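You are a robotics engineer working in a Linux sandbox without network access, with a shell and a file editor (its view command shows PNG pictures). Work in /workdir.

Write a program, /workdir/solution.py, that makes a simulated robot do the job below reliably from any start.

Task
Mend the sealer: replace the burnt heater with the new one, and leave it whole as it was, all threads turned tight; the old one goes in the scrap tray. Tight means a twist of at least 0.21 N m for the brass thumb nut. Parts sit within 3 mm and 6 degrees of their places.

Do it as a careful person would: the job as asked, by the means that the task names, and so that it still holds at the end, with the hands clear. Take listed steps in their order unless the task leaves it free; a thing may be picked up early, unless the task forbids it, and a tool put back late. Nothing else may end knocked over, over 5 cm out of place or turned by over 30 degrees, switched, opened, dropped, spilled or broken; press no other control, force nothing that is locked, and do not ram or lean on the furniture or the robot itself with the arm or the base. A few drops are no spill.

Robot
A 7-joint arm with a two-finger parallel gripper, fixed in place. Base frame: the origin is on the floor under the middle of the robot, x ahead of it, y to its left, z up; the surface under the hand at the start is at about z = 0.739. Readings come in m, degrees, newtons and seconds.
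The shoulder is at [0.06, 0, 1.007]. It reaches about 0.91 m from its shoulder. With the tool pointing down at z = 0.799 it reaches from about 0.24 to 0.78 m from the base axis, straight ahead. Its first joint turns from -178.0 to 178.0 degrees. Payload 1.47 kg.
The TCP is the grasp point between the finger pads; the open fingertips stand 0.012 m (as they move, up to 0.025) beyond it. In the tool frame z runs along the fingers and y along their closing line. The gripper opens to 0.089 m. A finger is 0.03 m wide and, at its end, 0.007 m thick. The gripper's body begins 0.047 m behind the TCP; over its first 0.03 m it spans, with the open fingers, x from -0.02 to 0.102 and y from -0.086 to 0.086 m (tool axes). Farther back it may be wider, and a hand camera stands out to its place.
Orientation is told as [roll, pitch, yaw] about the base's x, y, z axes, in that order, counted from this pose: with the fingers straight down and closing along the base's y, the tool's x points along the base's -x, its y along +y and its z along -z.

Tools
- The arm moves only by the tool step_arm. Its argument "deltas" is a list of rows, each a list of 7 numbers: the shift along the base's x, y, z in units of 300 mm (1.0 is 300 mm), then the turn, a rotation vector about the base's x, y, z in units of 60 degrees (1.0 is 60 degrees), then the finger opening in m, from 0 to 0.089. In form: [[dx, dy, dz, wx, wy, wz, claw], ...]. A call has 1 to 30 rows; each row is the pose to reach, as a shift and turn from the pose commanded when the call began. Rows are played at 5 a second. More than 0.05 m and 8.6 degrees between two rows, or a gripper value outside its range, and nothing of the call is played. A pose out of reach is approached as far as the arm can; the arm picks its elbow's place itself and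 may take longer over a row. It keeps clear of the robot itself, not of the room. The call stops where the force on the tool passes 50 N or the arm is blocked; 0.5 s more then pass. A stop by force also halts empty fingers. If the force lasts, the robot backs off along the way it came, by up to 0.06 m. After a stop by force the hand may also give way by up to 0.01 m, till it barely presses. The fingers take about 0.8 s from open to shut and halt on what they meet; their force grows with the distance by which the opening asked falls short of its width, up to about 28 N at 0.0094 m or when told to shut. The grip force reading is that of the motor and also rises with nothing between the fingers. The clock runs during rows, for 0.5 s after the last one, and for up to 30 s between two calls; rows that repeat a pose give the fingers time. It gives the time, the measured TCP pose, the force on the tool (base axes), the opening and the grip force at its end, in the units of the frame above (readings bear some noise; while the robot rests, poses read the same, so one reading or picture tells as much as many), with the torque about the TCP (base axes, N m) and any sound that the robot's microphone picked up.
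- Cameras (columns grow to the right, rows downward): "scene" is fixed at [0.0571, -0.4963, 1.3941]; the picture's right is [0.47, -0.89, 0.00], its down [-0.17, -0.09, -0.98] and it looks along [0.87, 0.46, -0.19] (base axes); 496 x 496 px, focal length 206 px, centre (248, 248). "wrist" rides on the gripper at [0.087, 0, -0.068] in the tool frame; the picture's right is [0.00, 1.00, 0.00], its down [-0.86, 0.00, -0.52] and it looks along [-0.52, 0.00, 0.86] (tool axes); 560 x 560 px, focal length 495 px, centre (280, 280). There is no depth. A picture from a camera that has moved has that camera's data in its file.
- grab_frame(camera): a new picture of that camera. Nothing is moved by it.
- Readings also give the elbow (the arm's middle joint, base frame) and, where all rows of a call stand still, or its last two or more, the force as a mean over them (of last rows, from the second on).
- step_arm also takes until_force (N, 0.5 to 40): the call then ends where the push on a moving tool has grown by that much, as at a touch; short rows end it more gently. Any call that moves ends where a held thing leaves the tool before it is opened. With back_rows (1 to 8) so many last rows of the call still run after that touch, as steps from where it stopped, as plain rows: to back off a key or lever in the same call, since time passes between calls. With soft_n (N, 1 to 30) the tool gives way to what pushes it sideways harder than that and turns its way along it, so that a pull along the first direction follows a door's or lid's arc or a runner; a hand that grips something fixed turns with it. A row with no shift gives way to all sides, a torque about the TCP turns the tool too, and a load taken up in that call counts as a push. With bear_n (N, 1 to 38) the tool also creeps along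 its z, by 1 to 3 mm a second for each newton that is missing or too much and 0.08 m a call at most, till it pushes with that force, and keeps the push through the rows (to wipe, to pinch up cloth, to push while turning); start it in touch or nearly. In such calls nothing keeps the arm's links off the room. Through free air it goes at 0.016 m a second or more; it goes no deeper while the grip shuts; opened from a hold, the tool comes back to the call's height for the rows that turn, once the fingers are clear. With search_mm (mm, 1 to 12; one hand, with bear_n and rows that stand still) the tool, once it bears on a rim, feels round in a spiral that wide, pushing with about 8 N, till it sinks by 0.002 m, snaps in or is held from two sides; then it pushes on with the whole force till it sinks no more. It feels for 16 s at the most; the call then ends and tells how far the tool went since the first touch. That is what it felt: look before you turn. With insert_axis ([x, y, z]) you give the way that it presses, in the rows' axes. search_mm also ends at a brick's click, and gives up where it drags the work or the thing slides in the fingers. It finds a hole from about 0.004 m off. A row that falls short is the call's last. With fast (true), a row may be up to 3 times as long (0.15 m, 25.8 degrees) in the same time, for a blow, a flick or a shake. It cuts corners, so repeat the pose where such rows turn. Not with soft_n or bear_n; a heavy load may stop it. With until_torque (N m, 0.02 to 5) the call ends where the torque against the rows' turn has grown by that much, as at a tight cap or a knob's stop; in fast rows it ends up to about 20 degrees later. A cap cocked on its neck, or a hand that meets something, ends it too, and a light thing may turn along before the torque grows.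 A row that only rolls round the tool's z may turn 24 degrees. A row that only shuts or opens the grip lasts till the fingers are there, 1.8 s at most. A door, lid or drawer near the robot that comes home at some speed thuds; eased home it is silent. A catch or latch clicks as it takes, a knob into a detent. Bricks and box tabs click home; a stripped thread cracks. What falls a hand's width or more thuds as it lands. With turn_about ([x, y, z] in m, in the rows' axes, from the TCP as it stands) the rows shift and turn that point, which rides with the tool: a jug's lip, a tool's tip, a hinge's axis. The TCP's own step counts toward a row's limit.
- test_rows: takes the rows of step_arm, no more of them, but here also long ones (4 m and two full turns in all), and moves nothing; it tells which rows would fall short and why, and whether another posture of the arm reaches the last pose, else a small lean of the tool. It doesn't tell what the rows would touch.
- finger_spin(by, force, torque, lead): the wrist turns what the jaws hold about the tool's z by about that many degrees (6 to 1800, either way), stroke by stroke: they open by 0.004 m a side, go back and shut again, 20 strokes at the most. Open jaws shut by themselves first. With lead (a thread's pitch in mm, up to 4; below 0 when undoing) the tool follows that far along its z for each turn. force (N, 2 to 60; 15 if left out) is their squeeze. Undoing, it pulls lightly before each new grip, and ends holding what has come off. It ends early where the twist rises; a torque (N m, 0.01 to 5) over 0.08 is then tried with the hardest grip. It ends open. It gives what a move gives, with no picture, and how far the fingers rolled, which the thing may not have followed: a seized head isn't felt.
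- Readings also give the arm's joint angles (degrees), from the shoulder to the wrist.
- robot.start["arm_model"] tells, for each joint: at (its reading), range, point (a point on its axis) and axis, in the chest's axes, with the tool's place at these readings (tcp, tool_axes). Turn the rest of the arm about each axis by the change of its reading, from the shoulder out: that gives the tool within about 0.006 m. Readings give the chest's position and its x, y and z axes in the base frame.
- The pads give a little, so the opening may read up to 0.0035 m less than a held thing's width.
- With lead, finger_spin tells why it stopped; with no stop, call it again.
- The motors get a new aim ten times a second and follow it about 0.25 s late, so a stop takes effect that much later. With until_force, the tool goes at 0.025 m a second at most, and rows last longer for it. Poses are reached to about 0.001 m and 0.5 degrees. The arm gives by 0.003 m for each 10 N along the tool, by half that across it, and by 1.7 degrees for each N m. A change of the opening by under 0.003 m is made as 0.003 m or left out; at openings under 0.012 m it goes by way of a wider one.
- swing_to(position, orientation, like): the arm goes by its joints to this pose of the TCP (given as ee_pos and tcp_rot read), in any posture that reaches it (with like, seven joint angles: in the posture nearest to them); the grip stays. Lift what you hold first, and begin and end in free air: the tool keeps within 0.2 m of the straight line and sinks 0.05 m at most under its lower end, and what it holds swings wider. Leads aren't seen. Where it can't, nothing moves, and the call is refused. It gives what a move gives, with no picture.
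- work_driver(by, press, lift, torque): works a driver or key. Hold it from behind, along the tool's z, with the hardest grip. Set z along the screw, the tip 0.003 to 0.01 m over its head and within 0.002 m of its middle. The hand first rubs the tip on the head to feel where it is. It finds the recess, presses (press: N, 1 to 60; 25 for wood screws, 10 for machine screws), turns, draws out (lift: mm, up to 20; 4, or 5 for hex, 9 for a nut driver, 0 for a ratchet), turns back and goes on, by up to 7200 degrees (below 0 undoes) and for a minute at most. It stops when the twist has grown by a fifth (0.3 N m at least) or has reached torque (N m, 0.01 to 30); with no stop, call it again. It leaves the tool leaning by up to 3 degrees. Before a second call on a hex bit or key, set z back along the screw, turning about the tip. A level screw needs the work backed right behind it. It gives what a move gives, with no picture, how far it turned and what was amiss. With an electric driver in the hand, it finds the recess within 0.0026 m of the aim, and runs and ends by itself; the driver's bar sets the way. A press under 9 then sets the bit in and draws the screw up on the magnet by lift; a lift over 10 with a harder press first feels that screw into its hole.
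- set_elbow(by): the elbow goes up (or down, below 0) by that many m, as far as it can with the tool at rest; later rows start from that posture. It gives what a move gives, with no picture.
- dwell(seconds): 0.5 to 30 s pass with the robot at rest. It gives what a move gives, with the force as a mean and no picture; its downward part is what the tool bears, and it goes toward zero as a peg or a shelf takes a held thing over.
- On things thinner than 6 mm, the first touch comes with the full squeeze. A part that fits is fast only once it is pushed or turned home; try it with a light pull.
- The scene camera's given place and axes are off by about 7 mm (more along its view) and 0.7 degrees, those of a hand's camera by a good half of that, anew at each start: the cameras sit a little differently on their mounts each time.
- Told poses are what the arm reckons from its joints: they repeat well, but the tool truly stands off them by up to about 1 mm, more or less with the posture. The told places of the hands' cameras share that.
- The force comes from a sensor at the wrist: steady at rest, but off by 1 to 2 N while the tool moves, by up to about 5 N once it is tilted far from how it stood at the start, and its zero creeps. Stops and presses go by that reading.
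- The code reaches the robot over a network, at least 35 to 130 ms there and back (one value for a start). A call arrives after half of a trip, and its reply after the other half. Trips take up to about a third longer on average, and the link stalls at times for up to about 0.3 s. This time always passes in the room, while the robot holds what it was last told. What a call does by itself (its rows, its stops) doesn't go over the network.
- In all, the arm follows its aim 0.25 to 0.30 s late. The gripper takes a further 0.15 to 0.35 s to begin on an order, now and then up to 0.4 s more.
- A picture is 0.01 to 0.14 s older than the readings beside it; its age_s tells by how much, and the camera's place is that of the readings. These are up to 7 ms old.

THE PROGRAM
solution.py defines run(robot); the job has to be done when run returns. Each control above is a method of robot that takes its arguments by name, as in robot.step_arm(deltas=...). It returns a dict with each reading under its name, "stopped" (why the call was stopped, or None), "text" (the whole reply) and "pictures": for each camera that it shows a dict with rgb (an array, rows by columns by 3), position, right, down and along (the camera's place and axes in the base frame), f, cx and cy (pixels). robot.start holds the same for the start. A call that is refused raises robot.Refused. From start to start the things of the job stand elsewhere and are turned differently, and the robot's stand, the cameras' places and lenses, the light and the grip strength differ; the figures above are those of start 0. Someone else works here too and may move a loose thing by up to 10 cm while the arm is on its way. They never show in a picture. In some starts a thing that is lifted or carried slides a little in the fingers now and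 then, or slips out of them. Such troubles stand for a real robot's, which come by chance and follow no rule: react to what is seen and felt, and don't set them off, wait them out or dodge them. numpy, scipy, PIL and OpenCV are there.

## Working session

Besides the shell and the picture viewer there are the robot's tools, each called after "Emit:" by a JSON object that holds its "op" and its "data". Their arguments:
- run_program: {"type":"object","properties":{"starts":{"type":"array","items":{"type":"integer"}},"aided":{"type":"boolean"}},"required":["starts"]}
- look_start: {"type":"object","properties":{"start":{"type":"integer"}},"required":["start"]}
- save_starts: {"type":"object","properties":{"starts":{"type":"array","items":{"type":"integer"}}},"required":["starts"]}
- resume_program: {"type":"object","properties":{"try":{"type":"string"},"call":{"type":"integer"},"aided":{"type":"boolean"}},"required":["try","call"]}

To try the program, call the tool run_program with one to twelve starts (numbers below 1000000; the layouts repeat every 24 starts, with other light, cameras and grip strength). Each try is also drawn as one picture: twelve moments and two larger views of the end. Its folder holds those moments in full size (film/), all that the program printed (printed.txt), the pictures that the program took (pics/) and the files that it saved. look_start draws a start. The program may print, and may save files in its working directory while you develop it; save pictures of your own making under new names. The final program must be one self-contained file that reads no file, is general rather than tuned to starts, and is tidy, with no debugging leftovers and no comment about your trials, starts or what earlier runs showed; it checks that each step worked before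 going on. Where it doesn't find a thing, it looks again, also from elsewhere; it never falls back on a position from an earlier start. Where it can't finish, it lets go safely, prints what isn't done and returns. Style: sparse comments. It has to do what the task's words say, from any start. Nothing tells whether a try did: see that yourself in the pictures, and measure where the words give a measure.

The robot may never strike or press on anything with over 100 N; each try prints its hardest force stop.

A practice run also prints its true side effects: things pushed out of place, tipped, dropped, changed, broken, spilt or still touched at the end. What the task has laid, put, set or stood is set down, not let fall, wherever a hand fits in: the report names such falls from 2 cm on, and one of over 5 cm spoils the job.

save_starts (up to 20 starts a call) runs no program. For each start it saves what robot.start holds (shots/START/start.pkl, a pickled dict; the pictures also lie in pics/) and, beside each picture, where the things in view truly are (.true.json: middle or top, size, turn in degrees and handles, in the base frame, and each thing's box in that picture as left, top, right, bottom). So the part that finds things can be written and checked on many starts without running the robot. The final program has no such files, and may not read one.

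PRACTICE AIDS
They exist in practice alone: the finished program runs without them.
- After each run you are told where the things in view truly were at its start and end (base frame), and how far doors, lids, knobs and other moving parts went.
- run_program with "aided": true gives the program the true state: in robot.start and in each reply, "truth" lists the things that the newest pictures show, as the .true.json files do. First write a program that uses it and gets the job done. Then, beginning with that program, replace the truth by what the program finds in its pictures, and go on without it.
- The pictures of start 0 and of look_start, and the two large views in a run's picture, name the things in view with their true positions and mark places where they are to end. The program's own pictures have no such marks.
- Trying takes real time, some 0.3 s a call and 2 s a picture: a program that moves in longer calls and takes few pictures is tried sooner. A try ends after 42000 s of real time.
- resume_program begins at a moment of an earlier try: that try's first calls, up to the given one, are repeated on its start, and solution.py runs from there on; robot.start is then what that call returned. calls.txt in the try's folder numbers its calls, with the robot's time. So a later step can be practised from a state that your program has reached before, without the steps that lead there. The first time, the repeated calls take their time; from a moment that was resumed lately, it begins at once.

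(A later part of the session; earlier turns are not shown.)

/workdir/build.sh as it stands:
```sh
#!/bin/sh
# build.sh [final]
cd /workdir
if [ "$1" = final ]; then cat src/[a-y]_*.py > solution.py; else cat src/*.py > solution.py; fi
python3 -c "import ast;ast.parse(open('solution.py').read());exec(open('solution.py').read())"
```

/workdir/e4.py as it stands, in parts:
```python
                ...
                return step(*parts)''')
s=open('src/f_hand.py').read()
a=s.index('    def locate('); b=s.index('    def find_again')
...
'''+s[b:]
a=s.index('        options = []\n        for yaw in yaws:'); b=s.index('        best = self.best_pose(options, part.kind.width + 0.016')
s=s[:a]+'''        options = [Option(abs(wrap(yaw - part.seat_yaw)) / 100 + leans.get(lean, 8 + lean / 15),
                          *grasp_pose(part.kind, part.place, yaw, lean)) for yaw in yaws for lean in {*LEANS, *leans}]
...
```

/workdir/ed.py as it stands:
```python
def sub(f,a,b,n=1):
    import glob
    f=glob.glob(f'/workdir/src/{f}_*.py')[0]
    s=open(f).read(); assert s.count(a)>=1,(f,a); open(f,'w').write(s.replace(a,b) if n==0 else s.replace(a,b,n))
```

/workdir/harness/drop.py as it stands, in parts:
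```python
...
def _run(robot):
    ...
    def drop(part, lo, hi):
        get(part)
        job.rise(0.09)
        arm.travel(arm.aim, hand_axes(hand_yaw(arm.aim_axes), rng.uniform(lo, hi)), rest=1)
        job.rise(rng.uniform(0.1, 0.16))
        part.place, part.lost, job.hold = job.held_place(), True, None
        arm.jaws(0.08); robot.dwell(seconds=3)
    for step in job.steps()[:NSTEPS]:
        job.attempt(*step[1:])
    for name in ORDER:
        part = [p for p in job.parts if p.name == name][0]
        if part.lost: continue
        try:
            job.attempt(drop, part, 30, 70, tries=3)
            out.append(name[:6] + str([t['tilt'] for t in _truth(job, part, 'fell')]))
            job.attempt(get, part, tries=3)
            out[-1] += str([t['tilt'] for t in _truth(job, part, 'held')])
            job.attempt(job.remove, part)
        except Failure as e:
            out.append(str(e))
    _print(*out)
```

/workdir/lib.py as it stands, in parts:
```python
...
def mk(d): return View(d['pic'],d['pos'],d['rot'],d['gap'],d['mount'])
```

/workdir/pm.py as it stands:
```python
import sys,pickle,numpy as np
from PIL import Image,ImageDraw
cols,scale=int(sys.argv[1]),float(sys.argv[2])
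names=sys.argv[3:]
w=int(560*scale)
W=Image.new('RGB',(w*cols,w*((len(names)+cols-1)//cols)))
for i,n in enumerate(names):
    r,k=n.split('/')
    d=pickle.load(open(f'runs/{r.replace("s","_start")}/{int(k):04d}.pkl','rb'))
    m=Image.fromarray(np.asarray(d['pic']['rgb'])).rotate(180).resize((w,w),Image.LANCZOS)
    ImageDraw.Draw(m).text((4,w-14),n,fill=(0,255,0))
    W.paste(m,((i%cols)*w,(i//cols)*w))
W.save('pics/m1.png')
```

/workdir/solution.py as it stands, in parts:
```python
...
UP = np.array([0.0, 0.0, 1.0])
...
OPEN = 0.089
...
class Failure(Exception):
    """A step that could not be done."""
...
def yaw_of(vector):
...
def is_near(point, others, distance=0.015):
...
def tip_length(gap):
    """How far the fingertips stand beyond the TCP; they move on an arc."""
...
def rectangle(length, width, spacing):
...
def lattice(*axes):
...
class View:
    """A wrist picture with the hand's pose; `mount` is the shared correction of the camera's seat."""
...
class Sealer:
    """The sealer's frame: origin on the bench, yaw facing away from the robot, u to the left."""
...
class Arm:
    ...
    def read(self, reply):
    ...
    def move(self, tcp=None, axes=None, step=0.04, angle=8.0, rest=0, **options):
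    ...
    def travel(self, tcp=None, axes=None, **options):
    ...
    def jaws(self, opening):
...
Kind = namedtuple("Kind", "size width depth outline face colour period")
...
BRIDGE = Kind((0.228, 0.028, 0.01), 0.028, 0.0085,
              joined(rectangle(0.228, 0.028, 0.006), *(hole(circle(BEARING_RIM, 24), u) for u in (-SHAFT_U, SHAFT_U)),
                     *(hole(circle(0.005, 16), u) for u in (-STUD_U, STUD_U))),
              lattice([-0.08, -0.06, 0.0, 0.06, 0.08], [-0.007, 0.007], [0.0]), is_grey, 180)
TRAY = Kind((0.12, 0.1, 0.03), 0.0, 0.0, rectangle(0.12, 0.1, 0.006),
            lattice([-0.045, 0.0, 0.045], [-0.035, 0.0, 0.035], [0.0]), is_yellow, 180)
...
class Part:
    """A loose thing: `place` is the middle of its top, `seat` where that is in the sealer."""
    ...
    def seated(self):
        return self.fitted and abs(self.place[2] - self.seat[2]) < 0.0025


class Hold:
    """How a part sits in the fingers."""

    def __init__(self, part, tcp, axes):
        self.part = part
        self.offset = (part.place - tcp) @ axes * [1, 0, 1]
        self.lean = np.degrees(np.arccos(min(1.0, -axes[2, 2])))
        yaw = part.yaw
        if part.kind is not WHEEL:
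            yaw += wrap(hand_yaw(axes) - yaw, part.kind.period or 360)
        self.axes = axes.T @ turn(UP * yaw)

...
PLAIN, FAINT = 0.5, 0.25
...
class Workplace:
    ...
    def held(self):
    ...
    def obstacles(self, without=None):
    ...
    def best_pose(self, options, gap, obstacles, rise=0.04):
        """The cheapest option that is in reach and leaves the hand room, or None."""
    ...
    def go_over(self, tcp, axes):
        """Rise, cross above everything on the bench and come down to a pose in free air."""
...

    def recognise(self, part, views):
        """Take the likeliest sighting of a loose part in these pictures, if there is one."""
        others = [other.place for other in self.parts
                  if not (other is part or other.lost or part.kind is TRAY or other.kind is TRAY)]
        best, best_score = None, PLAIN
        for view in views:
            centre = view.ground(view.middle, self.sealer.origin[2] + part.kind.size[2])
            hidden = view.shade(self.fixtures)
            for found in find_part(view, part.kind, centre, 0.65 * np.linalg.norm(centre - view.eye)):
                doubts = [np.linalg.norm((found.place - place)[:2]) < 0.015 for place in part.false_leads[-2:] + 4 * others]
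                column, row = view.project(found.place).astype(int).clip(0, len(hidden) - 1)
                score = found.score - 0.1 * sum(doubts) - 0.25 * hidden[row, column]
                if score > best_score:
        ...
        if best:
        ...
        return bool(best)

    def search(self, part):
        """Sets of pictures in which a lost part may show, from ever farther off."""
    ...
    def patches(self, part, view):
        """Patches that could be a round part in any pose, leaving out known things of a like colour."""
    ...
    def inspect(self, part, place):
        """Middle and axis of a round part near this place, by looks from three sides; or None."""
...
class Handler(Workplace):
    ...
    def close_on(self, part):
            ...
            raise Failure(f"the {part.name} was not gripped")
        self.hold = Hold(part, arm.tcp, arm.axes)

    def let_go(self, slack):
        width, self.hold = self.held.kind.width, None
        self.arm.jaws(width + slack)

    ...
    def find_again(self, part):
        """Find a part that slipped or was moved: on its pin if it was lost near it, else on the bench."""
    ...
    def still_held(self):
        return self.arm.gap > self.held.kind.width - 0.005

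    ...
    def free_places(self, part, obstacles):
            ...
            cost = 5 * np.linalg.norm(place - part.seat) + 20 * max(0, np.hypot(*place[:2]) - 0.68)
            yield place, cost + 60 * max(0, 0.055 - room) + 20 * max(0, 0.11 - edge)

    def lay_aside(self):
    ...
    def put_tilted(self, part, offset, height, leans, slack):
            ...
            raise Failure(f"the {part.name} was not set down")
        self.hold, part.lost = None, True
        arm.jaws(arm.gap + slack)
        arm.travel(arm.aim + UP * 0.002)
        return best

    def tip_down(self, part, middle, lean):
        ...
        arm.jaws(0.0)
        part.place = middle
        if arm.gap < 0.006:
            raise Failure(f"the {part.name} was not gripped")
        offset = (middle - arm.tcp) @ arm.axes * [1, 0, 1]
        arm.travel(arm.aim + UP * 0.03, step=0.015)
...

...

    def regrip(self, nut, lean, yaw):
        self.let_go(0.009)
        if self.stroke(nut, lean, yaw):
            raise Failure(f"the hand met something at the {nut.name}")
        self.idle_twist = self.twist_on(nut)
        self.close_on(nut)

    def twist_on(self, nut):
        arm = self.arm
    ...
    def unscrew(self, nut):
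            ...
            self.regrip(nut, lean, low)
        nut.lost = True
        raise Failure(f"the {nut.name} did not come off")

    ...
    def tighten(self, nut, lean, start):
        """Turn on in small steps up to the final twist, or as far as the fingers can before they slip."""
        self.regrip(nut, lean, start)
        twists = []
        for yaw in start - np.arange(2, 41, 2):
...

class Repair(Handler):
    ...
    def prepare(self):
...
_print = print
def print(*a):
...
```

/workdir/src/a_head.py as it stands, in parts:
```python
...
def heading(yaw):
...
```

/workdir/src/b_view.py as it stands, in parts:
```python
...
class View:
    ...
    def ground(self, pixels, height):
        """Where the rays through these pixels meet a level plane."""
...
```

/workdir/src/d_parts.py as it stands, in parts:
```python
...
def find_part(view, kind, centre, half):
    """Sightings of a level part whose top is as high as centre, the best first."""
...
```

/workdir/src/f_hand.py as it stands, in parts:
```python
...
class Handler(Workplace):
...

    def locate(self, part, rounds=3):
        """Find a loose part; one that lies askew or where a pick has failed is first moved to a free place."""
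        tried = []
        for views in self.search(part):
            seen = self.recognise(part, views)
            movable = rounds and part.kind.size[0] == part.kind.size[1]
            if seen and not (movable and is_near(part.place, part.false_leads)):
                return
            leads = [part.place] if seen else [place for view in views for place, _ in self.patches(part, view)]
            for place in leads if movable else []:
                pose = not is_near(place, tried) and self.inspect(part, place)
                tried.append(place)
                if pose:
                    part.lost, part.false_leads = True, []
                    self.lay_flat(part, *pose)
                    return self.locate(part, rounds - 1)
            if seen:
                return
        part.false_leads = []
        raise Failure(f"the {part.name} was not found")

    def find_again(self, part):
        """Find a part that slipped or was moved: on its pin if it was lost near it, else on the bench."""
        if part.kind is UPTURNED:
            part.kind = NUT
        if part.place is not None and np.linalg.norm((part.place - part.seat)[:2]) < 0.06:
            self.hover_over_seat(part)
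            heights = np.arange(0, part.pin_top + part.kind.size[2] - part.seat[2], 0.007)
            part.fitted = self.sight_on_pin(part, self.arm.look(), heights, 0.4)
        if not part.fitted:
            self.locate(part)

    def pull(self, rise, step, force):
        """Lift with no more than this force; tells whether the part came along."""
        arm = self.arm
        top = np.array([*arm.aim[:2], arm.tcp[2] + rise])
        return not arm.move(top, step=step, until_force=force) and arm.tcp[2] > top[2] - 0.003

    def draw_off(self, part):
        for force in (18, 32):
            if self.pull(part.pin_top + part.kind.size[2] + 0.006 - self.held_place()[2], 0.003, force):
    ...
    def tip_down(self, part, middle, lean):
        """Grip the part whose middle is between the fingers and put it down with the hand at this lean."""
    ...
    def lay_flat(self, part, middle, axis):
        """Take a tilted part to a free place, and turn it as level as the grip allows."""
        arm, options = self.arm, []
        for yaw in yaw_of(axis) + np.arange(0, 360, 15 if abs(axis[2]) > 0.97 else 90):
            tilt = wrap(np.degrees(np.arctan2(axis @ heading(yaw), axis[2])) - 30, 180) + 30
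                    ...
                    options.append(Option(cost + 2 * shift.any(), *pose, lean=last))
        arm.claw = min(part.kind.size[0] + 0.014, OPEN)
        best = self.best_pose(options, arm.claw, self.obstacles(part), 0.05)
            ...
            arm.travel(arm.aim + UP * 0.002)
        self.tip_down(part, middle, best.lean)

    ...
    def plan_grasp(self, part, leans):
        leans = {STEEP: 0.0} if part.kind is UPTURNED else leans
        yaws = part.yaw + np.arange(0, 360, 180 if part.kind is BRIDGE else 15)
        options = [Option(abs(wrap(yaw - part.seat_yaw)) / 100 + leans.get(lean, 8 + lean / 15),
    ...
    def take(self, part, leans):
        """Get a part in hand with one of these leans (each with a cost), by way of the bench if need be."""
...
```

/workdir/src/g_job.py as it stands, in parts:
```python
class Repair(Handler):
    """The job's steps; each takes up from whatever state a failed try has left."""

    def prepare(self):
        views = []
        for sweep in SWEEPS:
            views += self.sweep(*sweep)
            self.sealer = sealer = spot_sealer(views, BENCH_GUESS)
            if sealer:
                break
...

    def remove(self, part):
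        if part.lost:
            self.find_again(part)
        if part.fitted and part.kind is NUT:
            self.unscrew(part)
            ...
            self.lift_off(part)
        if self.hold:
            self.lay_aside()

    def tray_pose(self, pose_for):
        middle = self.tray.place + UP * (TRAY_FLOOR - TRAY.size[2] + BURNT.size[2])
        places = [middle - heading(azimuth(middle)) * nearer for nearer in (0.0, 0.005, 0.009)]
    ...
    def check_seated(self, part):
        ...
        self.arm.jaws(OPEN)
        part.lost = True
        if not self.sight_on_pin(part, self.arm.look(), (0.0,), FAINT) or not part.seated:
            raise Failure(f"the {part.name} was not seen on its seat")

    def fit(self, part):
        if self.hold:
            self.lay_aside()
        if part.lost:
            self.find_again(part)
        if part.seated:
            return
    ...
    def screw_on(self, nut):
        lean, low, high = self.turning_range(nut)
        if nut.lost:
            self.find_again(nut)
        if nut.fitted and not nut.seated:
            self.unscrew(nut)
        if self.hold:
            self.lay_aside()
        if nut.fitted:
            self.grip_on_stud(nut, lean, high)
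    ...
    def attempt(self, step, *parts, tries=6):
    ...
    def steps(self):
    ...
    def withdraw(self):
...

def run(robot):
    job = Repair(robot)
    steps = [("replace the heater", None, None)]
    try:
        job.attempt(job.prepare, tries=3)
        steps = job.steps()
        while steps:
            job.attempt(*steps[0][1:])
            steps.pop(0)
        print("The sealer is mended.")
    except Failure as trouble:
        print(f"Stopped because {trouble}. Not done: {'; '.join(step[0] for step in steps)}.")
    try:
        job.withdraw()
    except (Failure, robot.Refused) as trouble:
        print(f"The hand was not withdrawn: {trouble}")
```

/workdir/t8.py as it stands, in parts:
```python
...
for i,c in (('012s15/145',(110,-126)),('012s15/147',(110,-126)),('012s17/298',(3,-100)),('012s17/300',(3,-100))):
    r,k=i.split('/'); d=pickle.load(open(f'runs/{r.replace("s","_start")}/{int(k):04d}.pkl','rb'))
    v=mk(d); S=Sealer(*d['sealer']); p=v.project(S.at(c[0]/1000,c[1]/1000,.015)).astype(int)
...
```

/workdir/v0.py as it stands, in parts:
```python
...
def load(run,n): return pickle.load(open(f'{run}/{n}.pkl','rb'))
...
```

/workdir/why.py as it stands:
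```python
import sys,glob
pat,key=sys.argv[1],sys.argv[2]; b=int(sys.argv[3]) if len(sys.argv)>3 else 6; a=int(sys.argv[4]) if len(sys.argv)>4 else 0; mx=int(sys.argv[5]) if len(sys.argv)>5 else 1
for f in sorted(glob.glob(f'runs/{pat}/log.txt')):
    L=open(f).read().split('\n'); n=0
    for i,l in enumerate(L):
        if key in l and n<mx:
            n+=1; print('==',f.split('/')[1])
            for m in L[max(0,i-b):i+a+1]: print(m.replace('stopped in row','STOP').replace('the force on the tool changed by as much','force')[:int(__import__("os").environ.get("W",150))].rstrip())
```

```bash
cd /workdir && cat > e6.py <<'EOF'
from ed import sub
sub('d','''    def __init__(self, part, tcp, axes):
        self.part = part
''','''    def __init__(self, part, arm):
        tcp, axes = arm.tcp, arm.axes
        self.part, self.width = part, arm.gap
''')
sub('d','''        return self.fitted and abs(self.place[2] - self.seat[2]) < 0.0025
''','''        return self.fitted and abs(self.place[2] - self.seat[2]) < 0.0025

    def missed(self, reason):
        """Note that the part is not as it seemed; gives the failure to raise."""
        self.lost = True
        self.false_leads.append(self.place)
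        return Failure(f"the {self.name} {reason}")
''')
sub('f','Hold(part, arm.tcp, arm.axes)','Hold(part, arm)',0)
sub('f','''            part.lost = True
            raise Failure(f"the {part.name} was not gripped")''','''            raise part.missed("was not gripped")''')
sub('f','''            part.lost = True
            raise Failure(f"the fingers met something at the {part.name}")''','''            raise part.missed("left no room for the fingers")''')
sub('f','''        part.lost = True
        raise Failure(f"the {part.name} did not come off")''','''        raise part.missed("did not come off")''')
sub('f','''        nut.lost = True
        raise Failure(f"the {nut.name} did not come off")''','''        raise nut.missed("did not come off")''')
sub('f','''        nut.lost = True
        raise Failure(f"the {nut.name} did not get tight")''','''        raise nut.missed("did not get tight")''')
sub('f','''            part.lost = True
            part.false_leads.append(part.place)
            raise Failure(f"the hand cannot get at the {part.name}")''','''            raise part.missed("is out of the hand's reach")''')
sub('e','''            part.lost = True
            part.false_leads.append(part.place)
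            raise Failure(f"the {part.name} is not where it was")''','''            raise part.missed("is not where it was")''')
sub('f','width, self.hold = self.held.kind.width, None','width, self.hold = self.hold.width, None')
sub('f','self.arm.gap > self.held.kind.width - 0.005','self.arm.gap > self.hold.width - 0.005')
sub('f','''        self.hold, part.lost = None, True
        arm.jaws(arm.gap + slack)
''','''        part.lost = True
        self.let_go(slack)
''')
sub('f','''        part.place = middle
        if arm.gap < 0.006:
            raise Failure(f"the {part.name} was not gripped")
''','''        part.place = np.array([*middle[:2], self.sealer.origin[2] + part.kind.size[2]])
        if arm.gap < 0.008:
            raise Failure(f"the {part.name} was not gripped")
        self.hold = Hold(part, arm)
''')
sub('g','''    def remove(self, part):
        if part.lost:
            self.find_again(part)
''','''    def take_stock(self, part):
        if self.hold:
            self.lay_aside()
        if part.lost:
            self.find_again(part)

    def remove(self, part):
        self.take_stock(part)
''')
sub('g','''        if self.hold:
            self.lay_aside()
        if old.lost:
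            self.find_again(old)
''','''        self.take_stock(old)
''')
sub('g','''    def fit(self, part):
        if self.hold:
            self.lay_aside()
        if part.lost:
            self.find_again(part)
''','''    def fit(self, part):
        self.take_stock(part)
''')
sub('g','''        if nut.lost:
            self.find_again(nut)
        if nut.fitted and not nut.seated:
            self.unscrew(nut)
        if self.hold:
            self.lay_aside()
''','''        self.take_stock(nut)
        if nut.fitted and not nut.seated:
            self.remove(nut)
''')
sub('g','''a failed try has left."""

''','''a failed try has left."""

    def __init__(self, robot):
        super().__init__(robot)
        self.nuts, self.stack = [], []
        self.old = self.new = self.tray = None

''')
s=open('src/g_job.py').read()
a=s.index('def run(robot)')
s=s[:a]+'''def run(robot):
    job = Repair(robot)
    undone = ["replace the heater"]
    try:
        job.attempt(job.prepare, tries=3)
        undone = [name for name, _, _ in job.steps()]
        for name, step, part in job.steps():
            try:
                job.attempt(step, part)
                undone.remove(name)
            except Failure as trouble:
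                if part is not job.old or part.fitted or job.hold:
                    raise
                print(f"Going on although {trouble}.")
    except Failure as trouble:
        print(f"Stopped because {trouble}.")
    print(f"Not done: {'; '.join(undone)}." if undone else "The sealer is mended.")
    try:
        job.withdraw()
    except (Failure, robot.Refused) as trouble:
        print(f"The hand was not withdrawn: {trouble}")
'''
open('src/g_job.py','w').write(s)
sub('f','''        self.idle_twist = self.twist_on(nut)
        self.close_on(nut)
''','''        idle_twist = self.twist_on(nut)
        self.close_on(nut)
        return idle_twist
''')
sub('f','''    def regrip(self, nut, lean, yaw):
''','''    def regrip(self, nut, lean, yaw):
        """Take a new grip at this yaw; gives the twist that the empty hand reads there."""
''')
sub('f','''        self.regrip(nut, lean, start)
''','''        idle_twist = self.regrip(nut, lean, start)
''')
sub('f','self.idle_twist','idle_twist')
sub('f','0.11 - edge','0.14 - edge')
EOF
python3 e6.py; sed -i 's/job.attempt(drop, part, 30, 70, tries=3)/job.attempt(drop, part, *TILT, tries=3)/; s/hand_axes(hand_yaw(arm.aim_axes), rng.uniform(lo, hi))/turn(heading(hand_yaw(arm.aim_axes)) * rng.uniform(20, 50)) @ arm.aim_axes if part.kind is BRIDGE else hand_axes(hand_yaw(arm.aim_axes), rng.uniform(lo, hi) + 30 * (part.kind is BURNT))/; s/^    for name in ORDER:/    if NSTEPS == 5: job.attempt(job.remove, job.old)\n    for name in ORDER:/' harness/drop.py; ./build.sh && cat harness/drop.py >> solution.py && echo "NSTEPS=5; TILT=(10,40); ORDER=['burnt heater','bridge','wheel']*3" >> solution.py && python3 -c "exec(open('solution.py').read())"
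```

```text
(no output)
```

Emit:
{"op": "run_program", "data": {"starts": [12,17,21], "aided": true}}

```text
start 12: the program ran to its end; ended at 936 s after 536 calls; force stops 0; side effects: none; picture: runs/015_start12/film.png
truly, at the start (base frame, m): insulating washer middle [0.672, -0.204, 0.789], turned -95.0 degrees; insulating washer middle [0.667, -0.273, 0.789], turned -95.0 degrees; heater middle [0.54, -0.283, 0.755], turned 129.0 degrees; heater middle [0.667, -0.273, 0.805], turned -95.0 degrees; knurled fin wheel middle [0.672, -0.204, 0.83], turned -95.0 degrees; knurled fin wheel middle [0.667, -0.273, 0.83], turned -95.0 degrees; bronze wheel collar middle [0.672, -0.204, 0.849], turned -95.0 degrees; bronze wheel collar middle [0.667, -0.273, 0.849], turned -95.0 degrees; bearing bridge middle [0.669, -0.239, 0.861], turned -95.0 degrees; brass thumb nut middle [0.678, -0.139, 0.874], turned -95.0 degrees; brass thumb nut middle [0.661, -0.338, 0.874], turned -95.0 degrees; burnt heater middle [0.672, -0.204, 0.805], turned -95.0 degrees; scrap tray top [0.888, 0.104, 0.748], turned -95.0 degrees
truly, at the end (base frame, m): insulating washer middle [0.673, -0.204, 0.789], turned -95.0 degrees; insulating washer middle [0.667, -0.273, 0.789], turned -95.0 degrees; heater middle [0.54, -0.283, 0.755], turned 129.0 degrees; heater middle [0.667, -0.273, 0.805], turned -95.0 degrees; knurled fin wheel middle [0.515, -0.166, 0.758], turned -96.0 degrees; knurled fin wheel middle [0.667, -0.273, 0.83], turned -95.0 degrees; bronze wheel collar middle [0.61, 0.007, 0.75], turned -95.0 degrees; bronze wheel collar middle [0.667, -0.273, 0.849], turned -95.0 degrees; bearing bridge middle [0.427, -0.178, 0.758], turned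 -95.0 degrees; brass thumb nut middle [0.563, -0.07, 0.752], turned 114.0 degrees; brass thumb nut middle [0.537, -0.389, 0.752], turned 131.0 degrees; burnt heater middle [0.488, -0.003, 0.755], turned -118.0 degrees
Trying again: the bridge is not where it was
Trying again: the bridge was not found
burnt [0][0] bridge[0][0] wheel[0][0] burnt [0][0] bridge[90] the bridge is not where it was wheel[0][0] burnt [0][0] wheel[0][0]

start 17: the program ran to its end; ended at 1013 s after 594 calls; force stops 0; side effects: fin burnt was dropped, not set down; picture: runs/015_start17/film.png
truly, at the start (base frame, m): insulating washer middle [0.623, -0.283, 0.794], turned -93.0 degrees; insulating washer middle [0.619, -0.351, 0.794], turned -93.0 degrees; heater middle [0.448, -0.215, 0.76], turned 103.0 degrees; heater middle [0.619, -0.351, 0.81], turned -93.0 degrees; knurled fin wheel middle [0.623, -0.283, 0.835], turned -93.0 degrees; knurled fin wheel middle [0.619, -0.351, 0.835], turned -93.0 degrees; bronze wheel collar middle [0.623, -0.283, 0.854], turned -93.0 degrees; bronze wheel collar middle [0.619, -0.351, 0.854], turned -93.0 degrees; bearing bridge middle [0.621, -0.317, 0.866], turned -93.0 degrees; brass thumb nut middle [0.626, -0.217, 0.879], turned -93.0 degrees; brass thumb nut middle [0.615, -0.417, 0.879], turned -93.0 degrees; burnt heater middle [0.623, -0.282, 0.81], turned -93.0 degrees; scrap tray top [0.83, 0.032, 0.753], turned -93.0 degrees
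truly, at the end (base frame, m): insulating washer middle [0.622, -0.283, 0.794], turned -93.0 degrees; heater middle [0.448, -0.215, 0.76], turned 103.0 degrees; knurled fin wheel middle [0.433, -0.085, 0.763], turned -93.0 degrees; knurled fin wheel middle [0.619, -0.351, 0.835], turned -93.0 degrees; bronze wheel collar middle [0.635, -0.057, 0.755], turned -88.0 degrees; bronze wheel collar middle [0.619, -0.351, 0.854], turned -93.0 degrees; bearing bridge middle [0.396, -0.404, 0.754], turned -93.0 degrees; brass thumb nut middle [0.541, -0.149, 0.757], turned 39.0 degrees; brass thumb nut middle [0.493, -0.471, 0.757], turned 130.0 degrees; burnt heater middle [0.509, -0.131, 0.769], turned -75.0 degrees; scrap tray top [0.83, 0.032, 0.753], turned -93.0 degrees; scrap tray middle [0.83, 0.032, 0.764], turned -93.0 degrees
Trying again: the burnt heater is not where it was
Trying again: the burnt heater is not where it was
Trying again: the burnt heater is not where it was
burnt [0][0] bridge[0][0] wheel[0][0] burnt [18][0] bridge[0][0] wheel[0][0] burnt [161] the burnt heater is not where it was bridge[0][0] wheel[0][0]

start 21: the program ran to its end; ended at 882 s after 517 calls; force stops 0; side effects: fin burnt was dropped, not set down; picture: runs/015_start21/film.png
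truly, at the start (base frame, m): insulating washer middle [0.653, 0.232, 0.777], turned -52.0 degrees; insulating washer middle [0.696, 0.178, 0.777], turned -52.0 degrees; heater middle [0.567, 0.117, 0.743], turned 160.0 degrees; heater middle [0.696, 0.178, 0.793], turned -52.0 degrees; knurled fin wheel middle [0.653, 0.232, 0.817], turned -52.0 degrees; knurled fin wheel middle [0.696, 0.178, 0.817], turned -52.0 degrees; bearing bridge middle [0.675, 0.205, 0.849], turned -52.0 degrees; brass thumb nut middle [0.613, 0.284, 0.861], turned -52.0 degrees; brass thumb nut middle [0.737, 0.127, 0.861], turned -52.0 degrees; burnt heater middle [0.653, 0.232, 0.793], turned -52.0 degrees; scrap tray top [0.6, 0.605, 0.736], turned -52.0 degrees
truly, at the end (base frame, m): insulating washer middle [0.653, 0.232, 0.777], turned -52.0 degrees; heater middle [0.567, 0.117, 0.743], turned 160.0 degrees; knurled fin wheel middle [0.513, 0.41, 0.745], turned -141.0 degrees; knurled fin wheel middle [0.696, 0.178, 0.817], turned -52.0 degrees; bronze wheel collar middle [0.696, 0.178, 0.837], turned -52.0 degrees; bearing bridge middle [0.603, -0.058, 0.737], turned -52.0 degrees; brass thumb nut middle [0.681, 0.005, 0.739], turned 173.0 degrees; burnt heater middle [0.42, 0.335, 0.743], turned 91.0 degrees; scrap tray top [0.6, 0.605, 0.736], turned -52.0 degrees; scrap tray middle [0.6, 0.605, 0.747], turned -52.0 degrees; leaflet middle [0.963, 0.368, 0.865], turned -50.0 degrees
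burnt [0][0] bridge[0][1] wheel[0][0] burnt [0][0] bridge[180][180] wheel[][] burnt [][] bridge[0][0] wheel[0][0]
```

```bash
cd /workdir; python3 why.py '015_start12' ', 90)' 0 22 1 | grep -E 'LOOK|FIND|==|PRINT|TRUTH|TILT'; python3 why.py '015_start21' ', 180)' 0 16 1 | grep -E 'LOOK|FIND|==|PRINT|TRUTH|TILT'; python3 why.py '015_start17' ', 161)' 0 40 1 | grep -E 'LOOK|FIND|==|PRINT|TRUTH|TILT'; grep 'LOOK.*pick_up.sight bridge' runs/015_start21/log.txt | head -3
```

```text
== 015_start12
TRUTH fell bridge [([41.0, -246.0, 14.0], 90)]
363 LOOK get.find_again.locate.search.look_at bridge
   FIND 0.56 [-24.7   4.3  -2.3] y85.2 | 0.49 [-29.1  -7.   -2.7] y85.2
365 LOOK get.take.pick_up.sight bridge
   FIND 0.33 [-11.8 -20.3  -0.1] y85.3 | 0.33 [  1.4 -20.3   0. ] y85.3
PRINT Trying again: the bridge is not where it was
369 LOOK get.find_again.locate.search.look_at bridge
   FIND 0.58 [-5.9 -2.5 -0.5] y85.2 | 0.47 [-30.3 -64.7  -3. ] y85.3
372 LOOK get.find_again.locate.search.look_at bridge
   FIND 0.39 [135.  139.1  61.4] y85.1 | 0.37 [121.2 152.5  52.7] y84.8
374 LOOK get.find_again.locate.search.look_at bridge
   FIND 0.35 [ -1.9 -18.9  -2.8] y84.8 | 0.33 [-13.8   0.6  -7.4] y85.2
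== 015_start21
TRUTH fell bridge [([-160.0, -287.0, 6.0], 180)]
364 LOOK get.find_again.locate.search.look_at bridge
   FIND 0.94 [-37.5  33.1 -10.1] y127.6 | 0.61 [ 8.6 81.6  2.5] y127.5
366 LOOK get.take.pick_up.sight bridge
   FIND 0.75 [-0.1 -0.1 -0. ] y127.5 | 0.31 [42.9  0.1  0. ] y127.5
370 LOOK get.take.pick_up.sight bridge
   FIND 0.50 [1.4 0.  0. ] y127.6
TRUTH held bridge [([-160.0, -287.0, 36.0], 180)]
374 LOOK remove.take_stock.lay_aside.set_down.has_slid bridge true-held bridge [-1.6 -0.3 -1.2] yaw -52.0 tilt 180
   FIND 0.47 [-1.  0. -0.] y128.3
== 015_start17
TRUTH fell burnt heater [([179.0, -122.0, 20.0], 161)]
432 LOOK get.find_again.locate.search.look_at burnt heater
   FIND 0.41 [89.2 34.3 15.8] y0.0 | 0.35 [-40.8 115.4  -7. ] y0.0
437 LOOK get.find_again.locate.inspect.look_at burnt heater
442 LOOK get.find_again.locate.inspect.look_at burnt heater
444 LOOK get.find_again.locate.inspect.look_at burnt heater
447 LOOK get.find_again.locate.inspect.look_at burnt heater
449 LOOK get.find_again.locate.inspect.look_at burnt heater
451 LOOK get.find_again.locate.inspect.look_at burnt heater
454 LOOK get.find_again.locate.inspect.look_at burnt heater
456 LOOK get.find_again.locate.inspect.look_at burnt heater
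458 LOOK get.find_again.locate.inspect.look_at burnt heater
   TILTED 3 at [ 232. -160.   20.] None
460 LOOK get.find_again.locate.search.look_at burnt heater
   FIND 0.70 [-103.5   14.4  -59.1] y0.0 | 0.43 [ -0.9 101.8  -0.7] y0.0
462 LOOK get.take.pick_up.sight burnt heater
   FIND 0.27 [-4.6 -3.8  0. ] y0.0
PRINT Trying again: the burnt heater is not where it was
263 LOOK drop.get.take.pick_up.sight bridge
267 LOOK drop.get.take.pick_up.sight bridge
278 LOOK get.take.pick_up.sight bridge
```

```bash
cd /workdir && python3 pm.py 3 0.9 015s21/263 015s21/366 015s21/364 015s12/369 015s17/432 015s17/462
```

```text
(no output)
```

View /workdir/pics/m1.png

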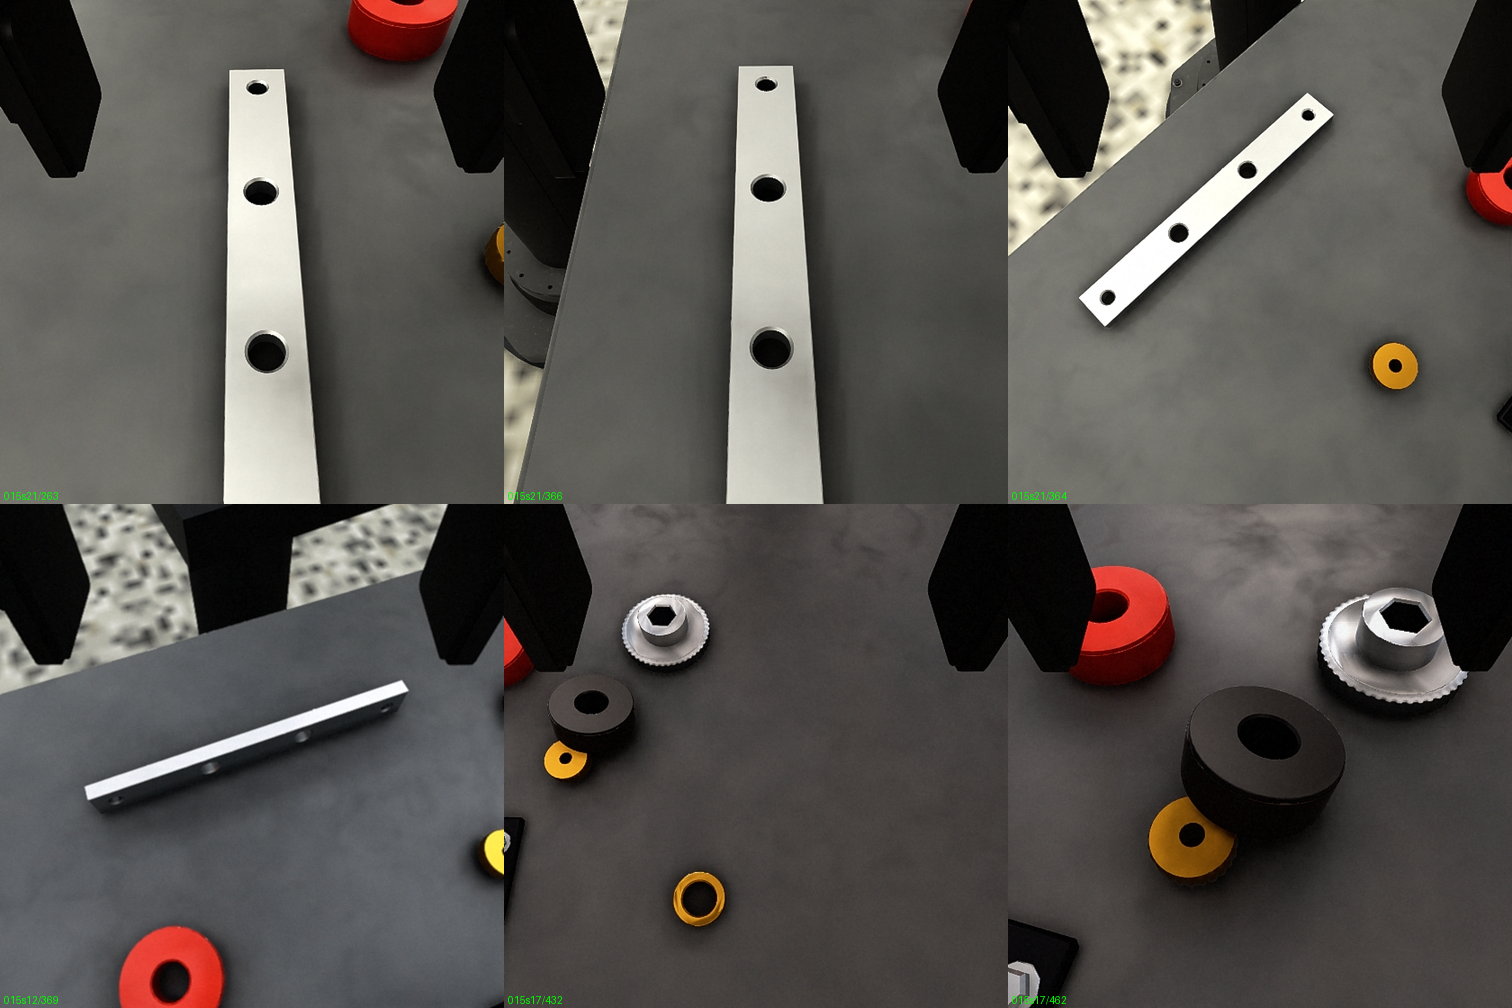

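```bash
cd /workdir && cat > e7.py <<'EOF'
from ed import sub
s=open('src/f_hand.py').read()
a=s.index('    def locate('); b=s.index('    def find_again')
s=s[:a]+'''    def locate(self, part, rounds=3):
        """Find a loose part; one that lies askew, or where a pick has failed, is first laid out properly."""
        tried = []
        for views in self.search(part):
            seen = self.recognise(part, views)
            awkward = rounds and part.kind is not TRAY and (not seen or is_near(part.place, part.false_leads))
            if awkward and self.lay_out(part, views, seen, tried):
                return self.locate(part, rounds - 1)
            if seen:
                return
        part.false_leads = []
        raise Failure(f"the {part.name} was not found")

    def lay_out(self, part, views, seen, tried):
        """Tells whether the part could be found in another pose and was moved."""
        if part.kind is BRIDGE:
            edge = Part(part.name, EDGEWAYS, seat_yaw=part.seat_yaw, fitted=False)
            if self.recognise(edge, views, 0.68, part):
                part.disturbed(edge.place)
                self.push_over(edge)
                return True
        else:
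            for place in [part.place] if seen else [place for view in views for place, _ in self.patches(part, view)]:
                pose = not is_near(place, tried) and self.inspect(part, place)
                tried.append(place)
                if pose:
                    part.disturbed(place)
                    self.lay_flat(part, *pose)
                    return True
        if seen:
            part.disturbed(part.place)
            self.feel_down(*self.plan_grasp(part, {0: 0.0}), part.kind.width + 0.02)
            self.close_on(part)
            self.arm.travel(self.arm.aim + UP * 0.03, step=0.015)
            self.lay_aside()
        return seen

    def feel_down(self, tcp, axes, opening):
        arm = self.arm
        arm.claw = min(opening, OPEN)
        self.go_over(tcp + UP * 0.05, axes)
        if arm.move(tcp, step=0.003, until_force=5):
            arm.travel(arm.aim + UP * 0.002)

    def push_over(self, edge):
        arm = self.arm
        tcp, axes = self.plan_grasp(edge, {0: 0.0})
        aside = max((axes[:, 1] * 0.03, axes[:, 1] * -0.03),
                    key=lambda way: np.linalg.norm(self.obstacles() - edge.place - way, axis=1).min())
        self.feel_down(tcp + aside, axes, OPEN)
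        arm.move(arm.aim + aside, step=0.003, until_force=8)
        arm.travel(arm.aim + UP * 0.05, step=0.02)

'''+s[b:]
a=s.index('        arm.claw = min(part.kind.size[0] + 0.014'); b=s.index('        self.tip_down(part, middle, best.lean)')
s=s[:a]+'''        opening = part.kind.size[0] + 0.014
        best = self.best_pose(options, opening, self.obstacles(part), 0.05)
        if not best:
            raise Failure(f"the hand cannot get at the {part.name}")
        self.feel_down(best.tcp, best.axes, opening)
'''+s[b:]
open('src/f_hand.py','w').write(s)
sub('f','''        arm, options = self.arm, []
        for yaw in yaw_of(axis)''','''        options = []
        for yaw in yaw_of(axis)''')
sub('f','180 if part.kind is BRIDGE else 15','180 if part.kind.period == 180 else 15')
sub('d','''TRAY = Kind(''','''EDGEWAYS = Kind((0.228, 0.01, 0.028), 0.01, 0.008, rectangle(0.228, 0.01, 0.004),
                lattice(np.linspace(-0.1, 0.1, 9), [0.0], [0.0]), is_grey, 180)
TRAY = Kind(''')
sub('d','''    def missed(self''','''    def disturbed(self, place):
        self.place, self.lost, self.false_leads = place, True, []

    def missed(self''')
sub('e','''    def recognise(self, part, views):''','''    def recognise(self, part, views, least=PLAIN):''')
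sub('e','''best, best_score = None, PLAIN''','''best, best_score = None, least''')
sub('e','''if not (other is part or other.lost or part.kind is TRAY''','''if not (other.name == part.name or other.lost or part.kind is TRAY''')
sub('f','views, 0.68, part)','views, 0.68)')
EOF
python3 e7.py; cat > harness/resume.py <<'EOF'

# ---- harness: rebuild the job's state from a run's saved looks ----
import glob as _glob
def _restore(robot, folder, n):
    job = Repair(robot); arm = job.arm
    d = pickle.load(open(f'{folder}/{n:04d}.pkl', 'rb'))
    arm.mount[:] = d['mount']
    S = Sealer(*d['sealer'])
    ds = [pickle.load(open(f, 'rb')) for f in sorted(_glob.glob(f'{folder}/0*.pkl'))[:7]]
    views = [View(e['pic'], e['pos'], e['rot'], e['gap'], arm.mount) for e in ds]
    job.sweep = lambda *a: views
    def measured():
        job.sealer.origin[:] = S.origin; job.sealer.yaw = S.yaw
    job.measure_sealer = measured; job.burnt_side = lambda f: 1
    job.prepare(); del job.sweep
    for p in job.parts:
        p.place, p.yaw, p.fitted = d['parts'][p.name]; p.lost = p.name == d['part']
    arm.claw = arm.gap
    return job, [p for p in job.parts if p.lost][0]
def _run(robot):
    job, part = _restore(robot, FOLDER, LOOK)
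    def get(part):
        job.take_stock(part); job.take(part, {0: 0.0}); job.lay_aside()
    job.attempt(get, part)
    _print('recovered')
EOF
./build.sh && cat harness/resume.py >> solution.py && echo "FOLDER='/workdir/runs/015_start12'; LOOK=363" >> solution.py; sed -n '360,364p' runs/015_start12/calls.txt; grep -E '^36[0-4] ' runs/015_start12/log.txt | cut -c1-70;  grep -E '^43[0-2] ' runs/015_start17/log.txt | cut -c1-70; sed -n '434,441p' runs/015_start17/calls.txt
```

```text
360 636.0 s dwell
361 636.1 s grab_frame
362 639.9 s step_arm
363 640.0 s grab_frame
364 645.4 s step_arm
360 t636 drop p40.2,-219.8,143.1 r30.2,0.2,85.6 F-0.1,0.0,-0.2 T0.00,0
362 t640 get.find_again.locate.search.look_at.go_over p19.2,-170.5,213
363 LOOK get.find_again.locate.search.look_at bridge
364 t645 get.take.pick_up.go_over p40.3,-247.1,86.0 r0.0,0.3,85.4 F0.4
430 t723 get.find_again.locate.search.look_at.go_over p295.2,-57.1,217
431 t724 get.find_again.locate.search.look_at.go_over.raise_elbow p294
432 LOOK get.find_again.locate.search.look_at burnt heater
434 726.8 s step_arm
435 731.2 s step_arm
436 732.4 s set_elbow
437 732.4 s grab_frame
438 733.9 s step_arm
439 736.6 s step_arm
440 739.9 s swing_to
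441 742.7 s step_arm
```

Emit:
{"op": "resume_program", "data": {"try": "015_start12", "call": 362, "aided": true}}

```text
start 12: the program ran to its end; ended at 811 s after 68 calls; force stops 0; side effects: none; picture: runs/016_start12/film.png
truly, at the start (base frame, m): insulating washer middle [0.672, -0.204, 0.789], turned -95.0 degrees; insulating washer middle [0.667, -0.273, 0.789], turned -95.0 degrees; heater middle [0.54, -0.283, 0.755], turned 129.0 degrees; heater middle [0.667, -0.273, 0.805], turned -95.0 degrees; knurled fin wheel middle [0.672, -0.204, 0.83], turned -95.0 degrees; knurled fin wheel middle [0.667, -0.273, 0.83], turned -95.0 degrees; bronze wheel collar middle [0.672, -0.204, 0.849], turned -95.0 degrees; bronze wheel collar middle [0.667, -0.273, 0.849], turned -95.0 degrees; bearing bridge middle [0.669, -0.239, 0.861], turned -95.0 degrees; brass thumb nut middle [0.678, -0.139, 0.874], turned -95.0 degrees; brass thumb nut middle [0.661, -0.338, 0.874], turned -95.0 degrees; burnt heater middle [0.672, -0.204, 0.805], turned -95.0 degrees; scrap tray top [0.888, 0.104, 0.748], turned -95.0 degrees
truly, at the end (base frame, m): insulating washer middle [0.673, -0.204, 0.789], turned -95.0 degrees; insulating washer middle [0.667, -0.273, 0.789], turned -95.0 degrees; heater middle [0.54, -0.283, 0.755], turned 129.0 degrees; heater middle [0.667, -0.273, 0.805], turned -95.0 degrees; knurled fin wheel middle [0.491, 0.037, 0.758], turned -94.0 degrees; knurled fin wheel middle [0.667, -0.273, 0.83], turned -95.0 degrees; bronze wheel collar middle [0.667, -0.273, 0.849], turned -95.0 degrees; bearing bridge middle [0.427, -0.178, 0.758], turned -95.0 degrees; brass thumb nut middle [0.563, -0.07, 0.752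], turned 114.0 degrees; brass thumb nut middle [0.537, -0.389, 0.752], turned 131.0 degrees
Trying again: the bridge is not where it was
Trying again: the bridge is not where it was
Trying again: the bridge is not where it was
Trying again: the bridge is not where it was
Trying again: the bridge is not where it was
 _run
    job.attempt(get, part)
    ~~~~~~~~~~~^^^^^^^^^^^
  File "solution.py", line 1477, in attempt
    ra
```

```bash
cd /workdir && grep -E 'LOOK|FIND|PRINT' runs/016_start12/log.txt | sed -n '8,30p' | cut -c1-130; cat > t9.py <<'EOF'
from lib import *
for i in '015s12/363 015s12/369 015s12/372 015s12/374 015s21/364 015s21/263 013s15/225 013s19/229'.split():
    r,k=i.split('/'); d=pickle.load(open(f'runs/{r.replace("s","_start")}/{int(k):04d}.pkl','rb'))
    v=mk(d); S=Sealer(*d['sealer']); M=np.array([heading(S.yaw+90),heading(S.yaw),UP])
    for k in (BRIDGE,EDGEWAYS):
        c=v.ground(v.middle,S.origin[2]+k.size[2])
        print(i,k.width,[(round(f.score,2),np.round(M@(f.place-S.origin)*1000)) for f in find_part(v,k,c,0.65*np.linalg.norm(c-v.eye))[:2]])
EOF
python3 t9.py
```

```text
4 LOOK get.take.pick_up.sight bridge
   FIND 0.32 [  1.7 -20.3  -0. ] y85.3 | 0.32 [-12.5 -20.4  -0. ] y85.3
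PRINT Trying again: the bridge is not where it was
8 LOOK get.take_stock.find_again.locate.search.look_at bridge
   FIND 0.57 [-4.9 -2.8 -0.4] y85.1 | 0.46 [-29.4 -63.6  -2.5] y85.2
   FIND 0.93 [-13.2  -1.4  -1.1] y85.2 | 0.43 [-115.8    9.    -9.7] y85.1
14 LOOK get.take_stock.find_again.locate.locate.search.look_at bridge
   FIND 0.57 [-4.9 -0.6 -0.4] y85.2 | 0.50 [ -9.5 -11.5  -0.8] y85.2
16 LOOK get.take.pick_up.sight bridge
   FIND 0.33 [-12.7 -19.7   0.1] y85.3 | 0.33 [ -0.2 -20.2   0. ] y85.2
PRINT Trying again: the bridge is not where it was
20 LOOK get.take_stock.find_again.locate.search.look_at bridge
   FIND 0.58 [-4.3 -0.9 -0.4] y85.2 | 0.49 [ -9.3 -12.   -0.8] y85.2
   FIND 0.93 [-13.1  -1.3  -1.1] y85.1 | 0.42 [-124.7  -11.6  -10.5] y85.1
26 LOOK get.take_stock.find_again.locate.locate.search.look_at bridge
   FIND 0.57 [-4.1 -1.1 -0.3] y85.3 | 0.49 [ -9.2 -11.6  -0.8] y85.3
28 LOOK get.take.pick_up.sight bridge
   FIND 0.34 [  1.5 -19.1  -0. ] y85.3 | 0.32 [-13.8 -19.1   0. ] y85.3
PRINT Trying again: the bridge is not where it was
32 LOOK get.take_stock.find_again.locate.search.look_at bridge
   FIND 0.56 [-5.9 -0.1 -0.5] y85.2 | 0.50 [-10.9 -11.6  -0.9] y85.2
   FIND 0.93 [-14.4  -0.5  -1.3] y85.2 | 0.42 [-115.1   18.1  -10.1] y85.1
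38 LOOK get.take_stock.find_again.locate.locate.search.look_at bridge
015s12/363 0.028 [(np.float64(0.56), array([  41., -247.,   10.])), (np.float64(0.49), array([  53., -247.,   10.]))]
015s12/363 0.01 [(np.float64(0.93), array([  40., -246.,   28.])), (np.float64(0.42), array([ 125., -344.,   28.]))]
015s12/369 0.028 [(np.float64(0.58), array([  40., -246.,   10.])), (np.float64(0.47), array([ 107., -246.,   10.]))]
015s12/369 0.01 [(np.float64(0.94), array([  40., -246.,   28.])), (np.float64(0.42), array([  62., -346.,   28.]))]
015s12/372 0.028 [(np.float64(0.39), array([ 60., -39.,  10.])), (np.float64(0.37), array([ 38., -40.,  10.]))]
015s12/372 0.01 [(np.float64(0.93), array([  41., -246.,   28.])), (np.float64(0.6), array([ 50., -53.,  28.]))]
015s12/374 0.028 [(np.float64(0.35), array([  42., -228.,   10.])), (np.float64(0.33), array([  55., -248.,   10.]))]
015s12/374 0.01 [(np.float64(0.94), array([  40., -246.,   28.])), (np.float64(0.63), array([-16., -53.,  28.]))]
015s21/364 0.028 [(np.float64(0.94), array([-160., -287.,   10.])), (np.float64(0.61), array([-228., -287.,   10.]))]
015s21/364 0.01 [(np.float64(0.75), array([-170., -261.,   28.])), (np.float64(0.54), array([-157., -297.,   28.]))]
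015s21/263 0.028 [(np.float64(0.71), array([-161., -221.,   10.])), (np.float64(0.57), array([ -93., -221.,   10.]))]
015s21/263 0.01 [(np.float64(0.57), array([-139., -205.,   28.])), (np.float64(0.56), array([-159., -205.,   28.]))]
013s15/225 0.028 [(np.float64(0.35), array([ 135., -219.,   10.])), (np.float64(0.35), array([   0., -219.,   10.]))]
013s15/225 0.01 [(np.float64(0.5), array([ 205., -339.,   28.])), (np.float64(0.42), array([ 160., -339.,   28.]))]
013s19/229 0.028 [(np.float64(0.31), array([127.,   1.,  10.])), (np.float64(0.29), array([ 91., -34.,  10.]))]
013s19/229 0.01 [(np.float64(0.65), array([34., 44., 28.])), (np.float64(0.65), array([59., 44., 28.]))]
```

```bash
cd /workdir && python3 - <<'EOF'
from ed import sub
sub('f','views, 0.68)','views, 0.8)')
sub('f','self.feel_down(tcp + aside, axes, OPEN)','self.feel_down(tcp + aside + axes[:, 2] * (tip_length(0) - tip_length(OPEN)), axes, OPEN)')
EOF
./build.sh && cat harness/resume.py >> solution.py && echo "FOLDER='/workdir/runs/015_start12'; LOOK=363" >> solution.py
```

```text
(no output)
```

Emit:
{"op": "resume_program", "data": {"try": "015_start12", "call": 362, "aided": true}}

```text
start 12: the program ran to its end; ended at 703 s after 27 calls; force stops 0; side effects: none; picture: runs/017_start12/film.png
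truly, at the start (base frame, m): insulating washer middle [0.672, -0.204, 0.789], turned -95.0 degrees; insulating washer middle [0.667, -0.273, 0.789], turned -95.0 degrees; heater middle [0.54, -0.283, 0.755], turned 129.0 degrees; heater middle [0.667, -0.273, 0.805], turned -95.0 degrees; knurled fin wheel middle [0.672, -0.204, 0.83], turned -95.0 degrees; knurled fin wheel middle [0.667, -0.273, 0.83], turned -95.0 degrees; bronze wheel collar middle [0.672, -0.204, 0.849], turned -95.0 degrees; bronze wheel collar middle [0.667, -0.273, 0.849], turned -95.0 degrees; bearing bridge middle [0.669, -0.239, 0.861], turned -95.0 degrees; brass thumb nut middle [0.678, -0.139, 0.874], turned -95.0 degrees; brass thumb nut middle [0.661, -0.338, 0.874], turned -95.0 degrees; burnt heater middle [0.672, -0.204, 0.805], turned -95.0 degrees; scrap tray top [0.888, 0.104, 0.748], turned -95.0 degrees
truly, at the end (base frame, m): 
Trying again: the bridge is not where it was
recovered
```

```bash
cd /workdir && ./build.sh && cat harness/resume.py >> solution.py && echo "FOLDER='/workdir/runs/015_start17'; LOOK=432" >> solution.py
```

```text
(no output)
```

Emit:
{"op": "resume_program", "data": {"try": "015_start17", "call": 436, "aided": true}}

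```text
start 17: the program ran to its end; ended at 1040 s after 152 calls; force stops 0; side effects: none; picture: runs/018_start17/film.png
truly, at the start (base frame, m): insulating washer middle [0.623, -0.283, 0.794], turned -93.0 degrees; insulating washer middle [0.619, -0.351, 0.794], turned -93.0 degrees; heater middle [0.448, -0.215, 0.76], turned 103.0 degrees; heater middle [0.619, -0.351, 0.81], turned -93.0 degrees; knurled fin wheel middle [0.623, -0.283, 0.835], turned -93.0 degrees; knurled fin wheel middle [0.619, -0.351, 0.835], turned -93.0 degrees; bronze wheel collar middle [0.623, -0.283, 0.854], turned -93.0 degrees; bronze wheel collar middle [0.619, -0.351, 0.854], turned -93.0 degrees; bearing bridge middle [0.621, -0.317, 0.866], turned -93.0 degrees; brass thumb nut middle [0.626, -0.217, 0.879], turned -93.0 degrees; brass thumb nut middle [0.615, -0.417, 0.879], turned -93.0 degrees; burnt heater middle [0.623, -0.282, 0.81], turned -93.0 degrees; scrap tray top [0.83, 0.032, 0.753], turned -93.0 degrees
truly, at the end (base frame, m): insulating washer middle [0.622, -0.283, 0.794], turned -93.0 degrees; heater middle [0.448, -0.215, 0.76], turned 103.0 degrees; knurled fin wheel middle [0.433, -0.086, 0.763], turned -93.0 degrees; knurled fin wheel middle [0.619, -0.351, 0.835], turned -93.0 degrees; bronze wheel collar middle [0.635, -0.057, 0.755], turned -88.0 degrees; bronze wheel collar middle [0.619, -0.351, 0.854], turned -93.0 degrees; bearing bridge middle [0.396, -0.403, 0.754], turned -93.0 degrees; brass thumb nut middle [0.541, -0.149, 0.757], turned 39.0 degrees; brass thumb nut middle [0.493, -0.471, 0.757], turned 130.0 degrees; burnt heater middle [0.538, -0.011, 0.76], turned -157.0 degrees; scrap tray top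 [0.83, 0.032, 0.753], turned -93.0 degrees; scrap tray middle [0.83, 0.032, 0.764], turned -93.0 degrees
Trying again: the burnt heater is not where it was
Trying again: the burnt heater was not gripped
Trying again: the burnt heater was not gripped
recovered
```

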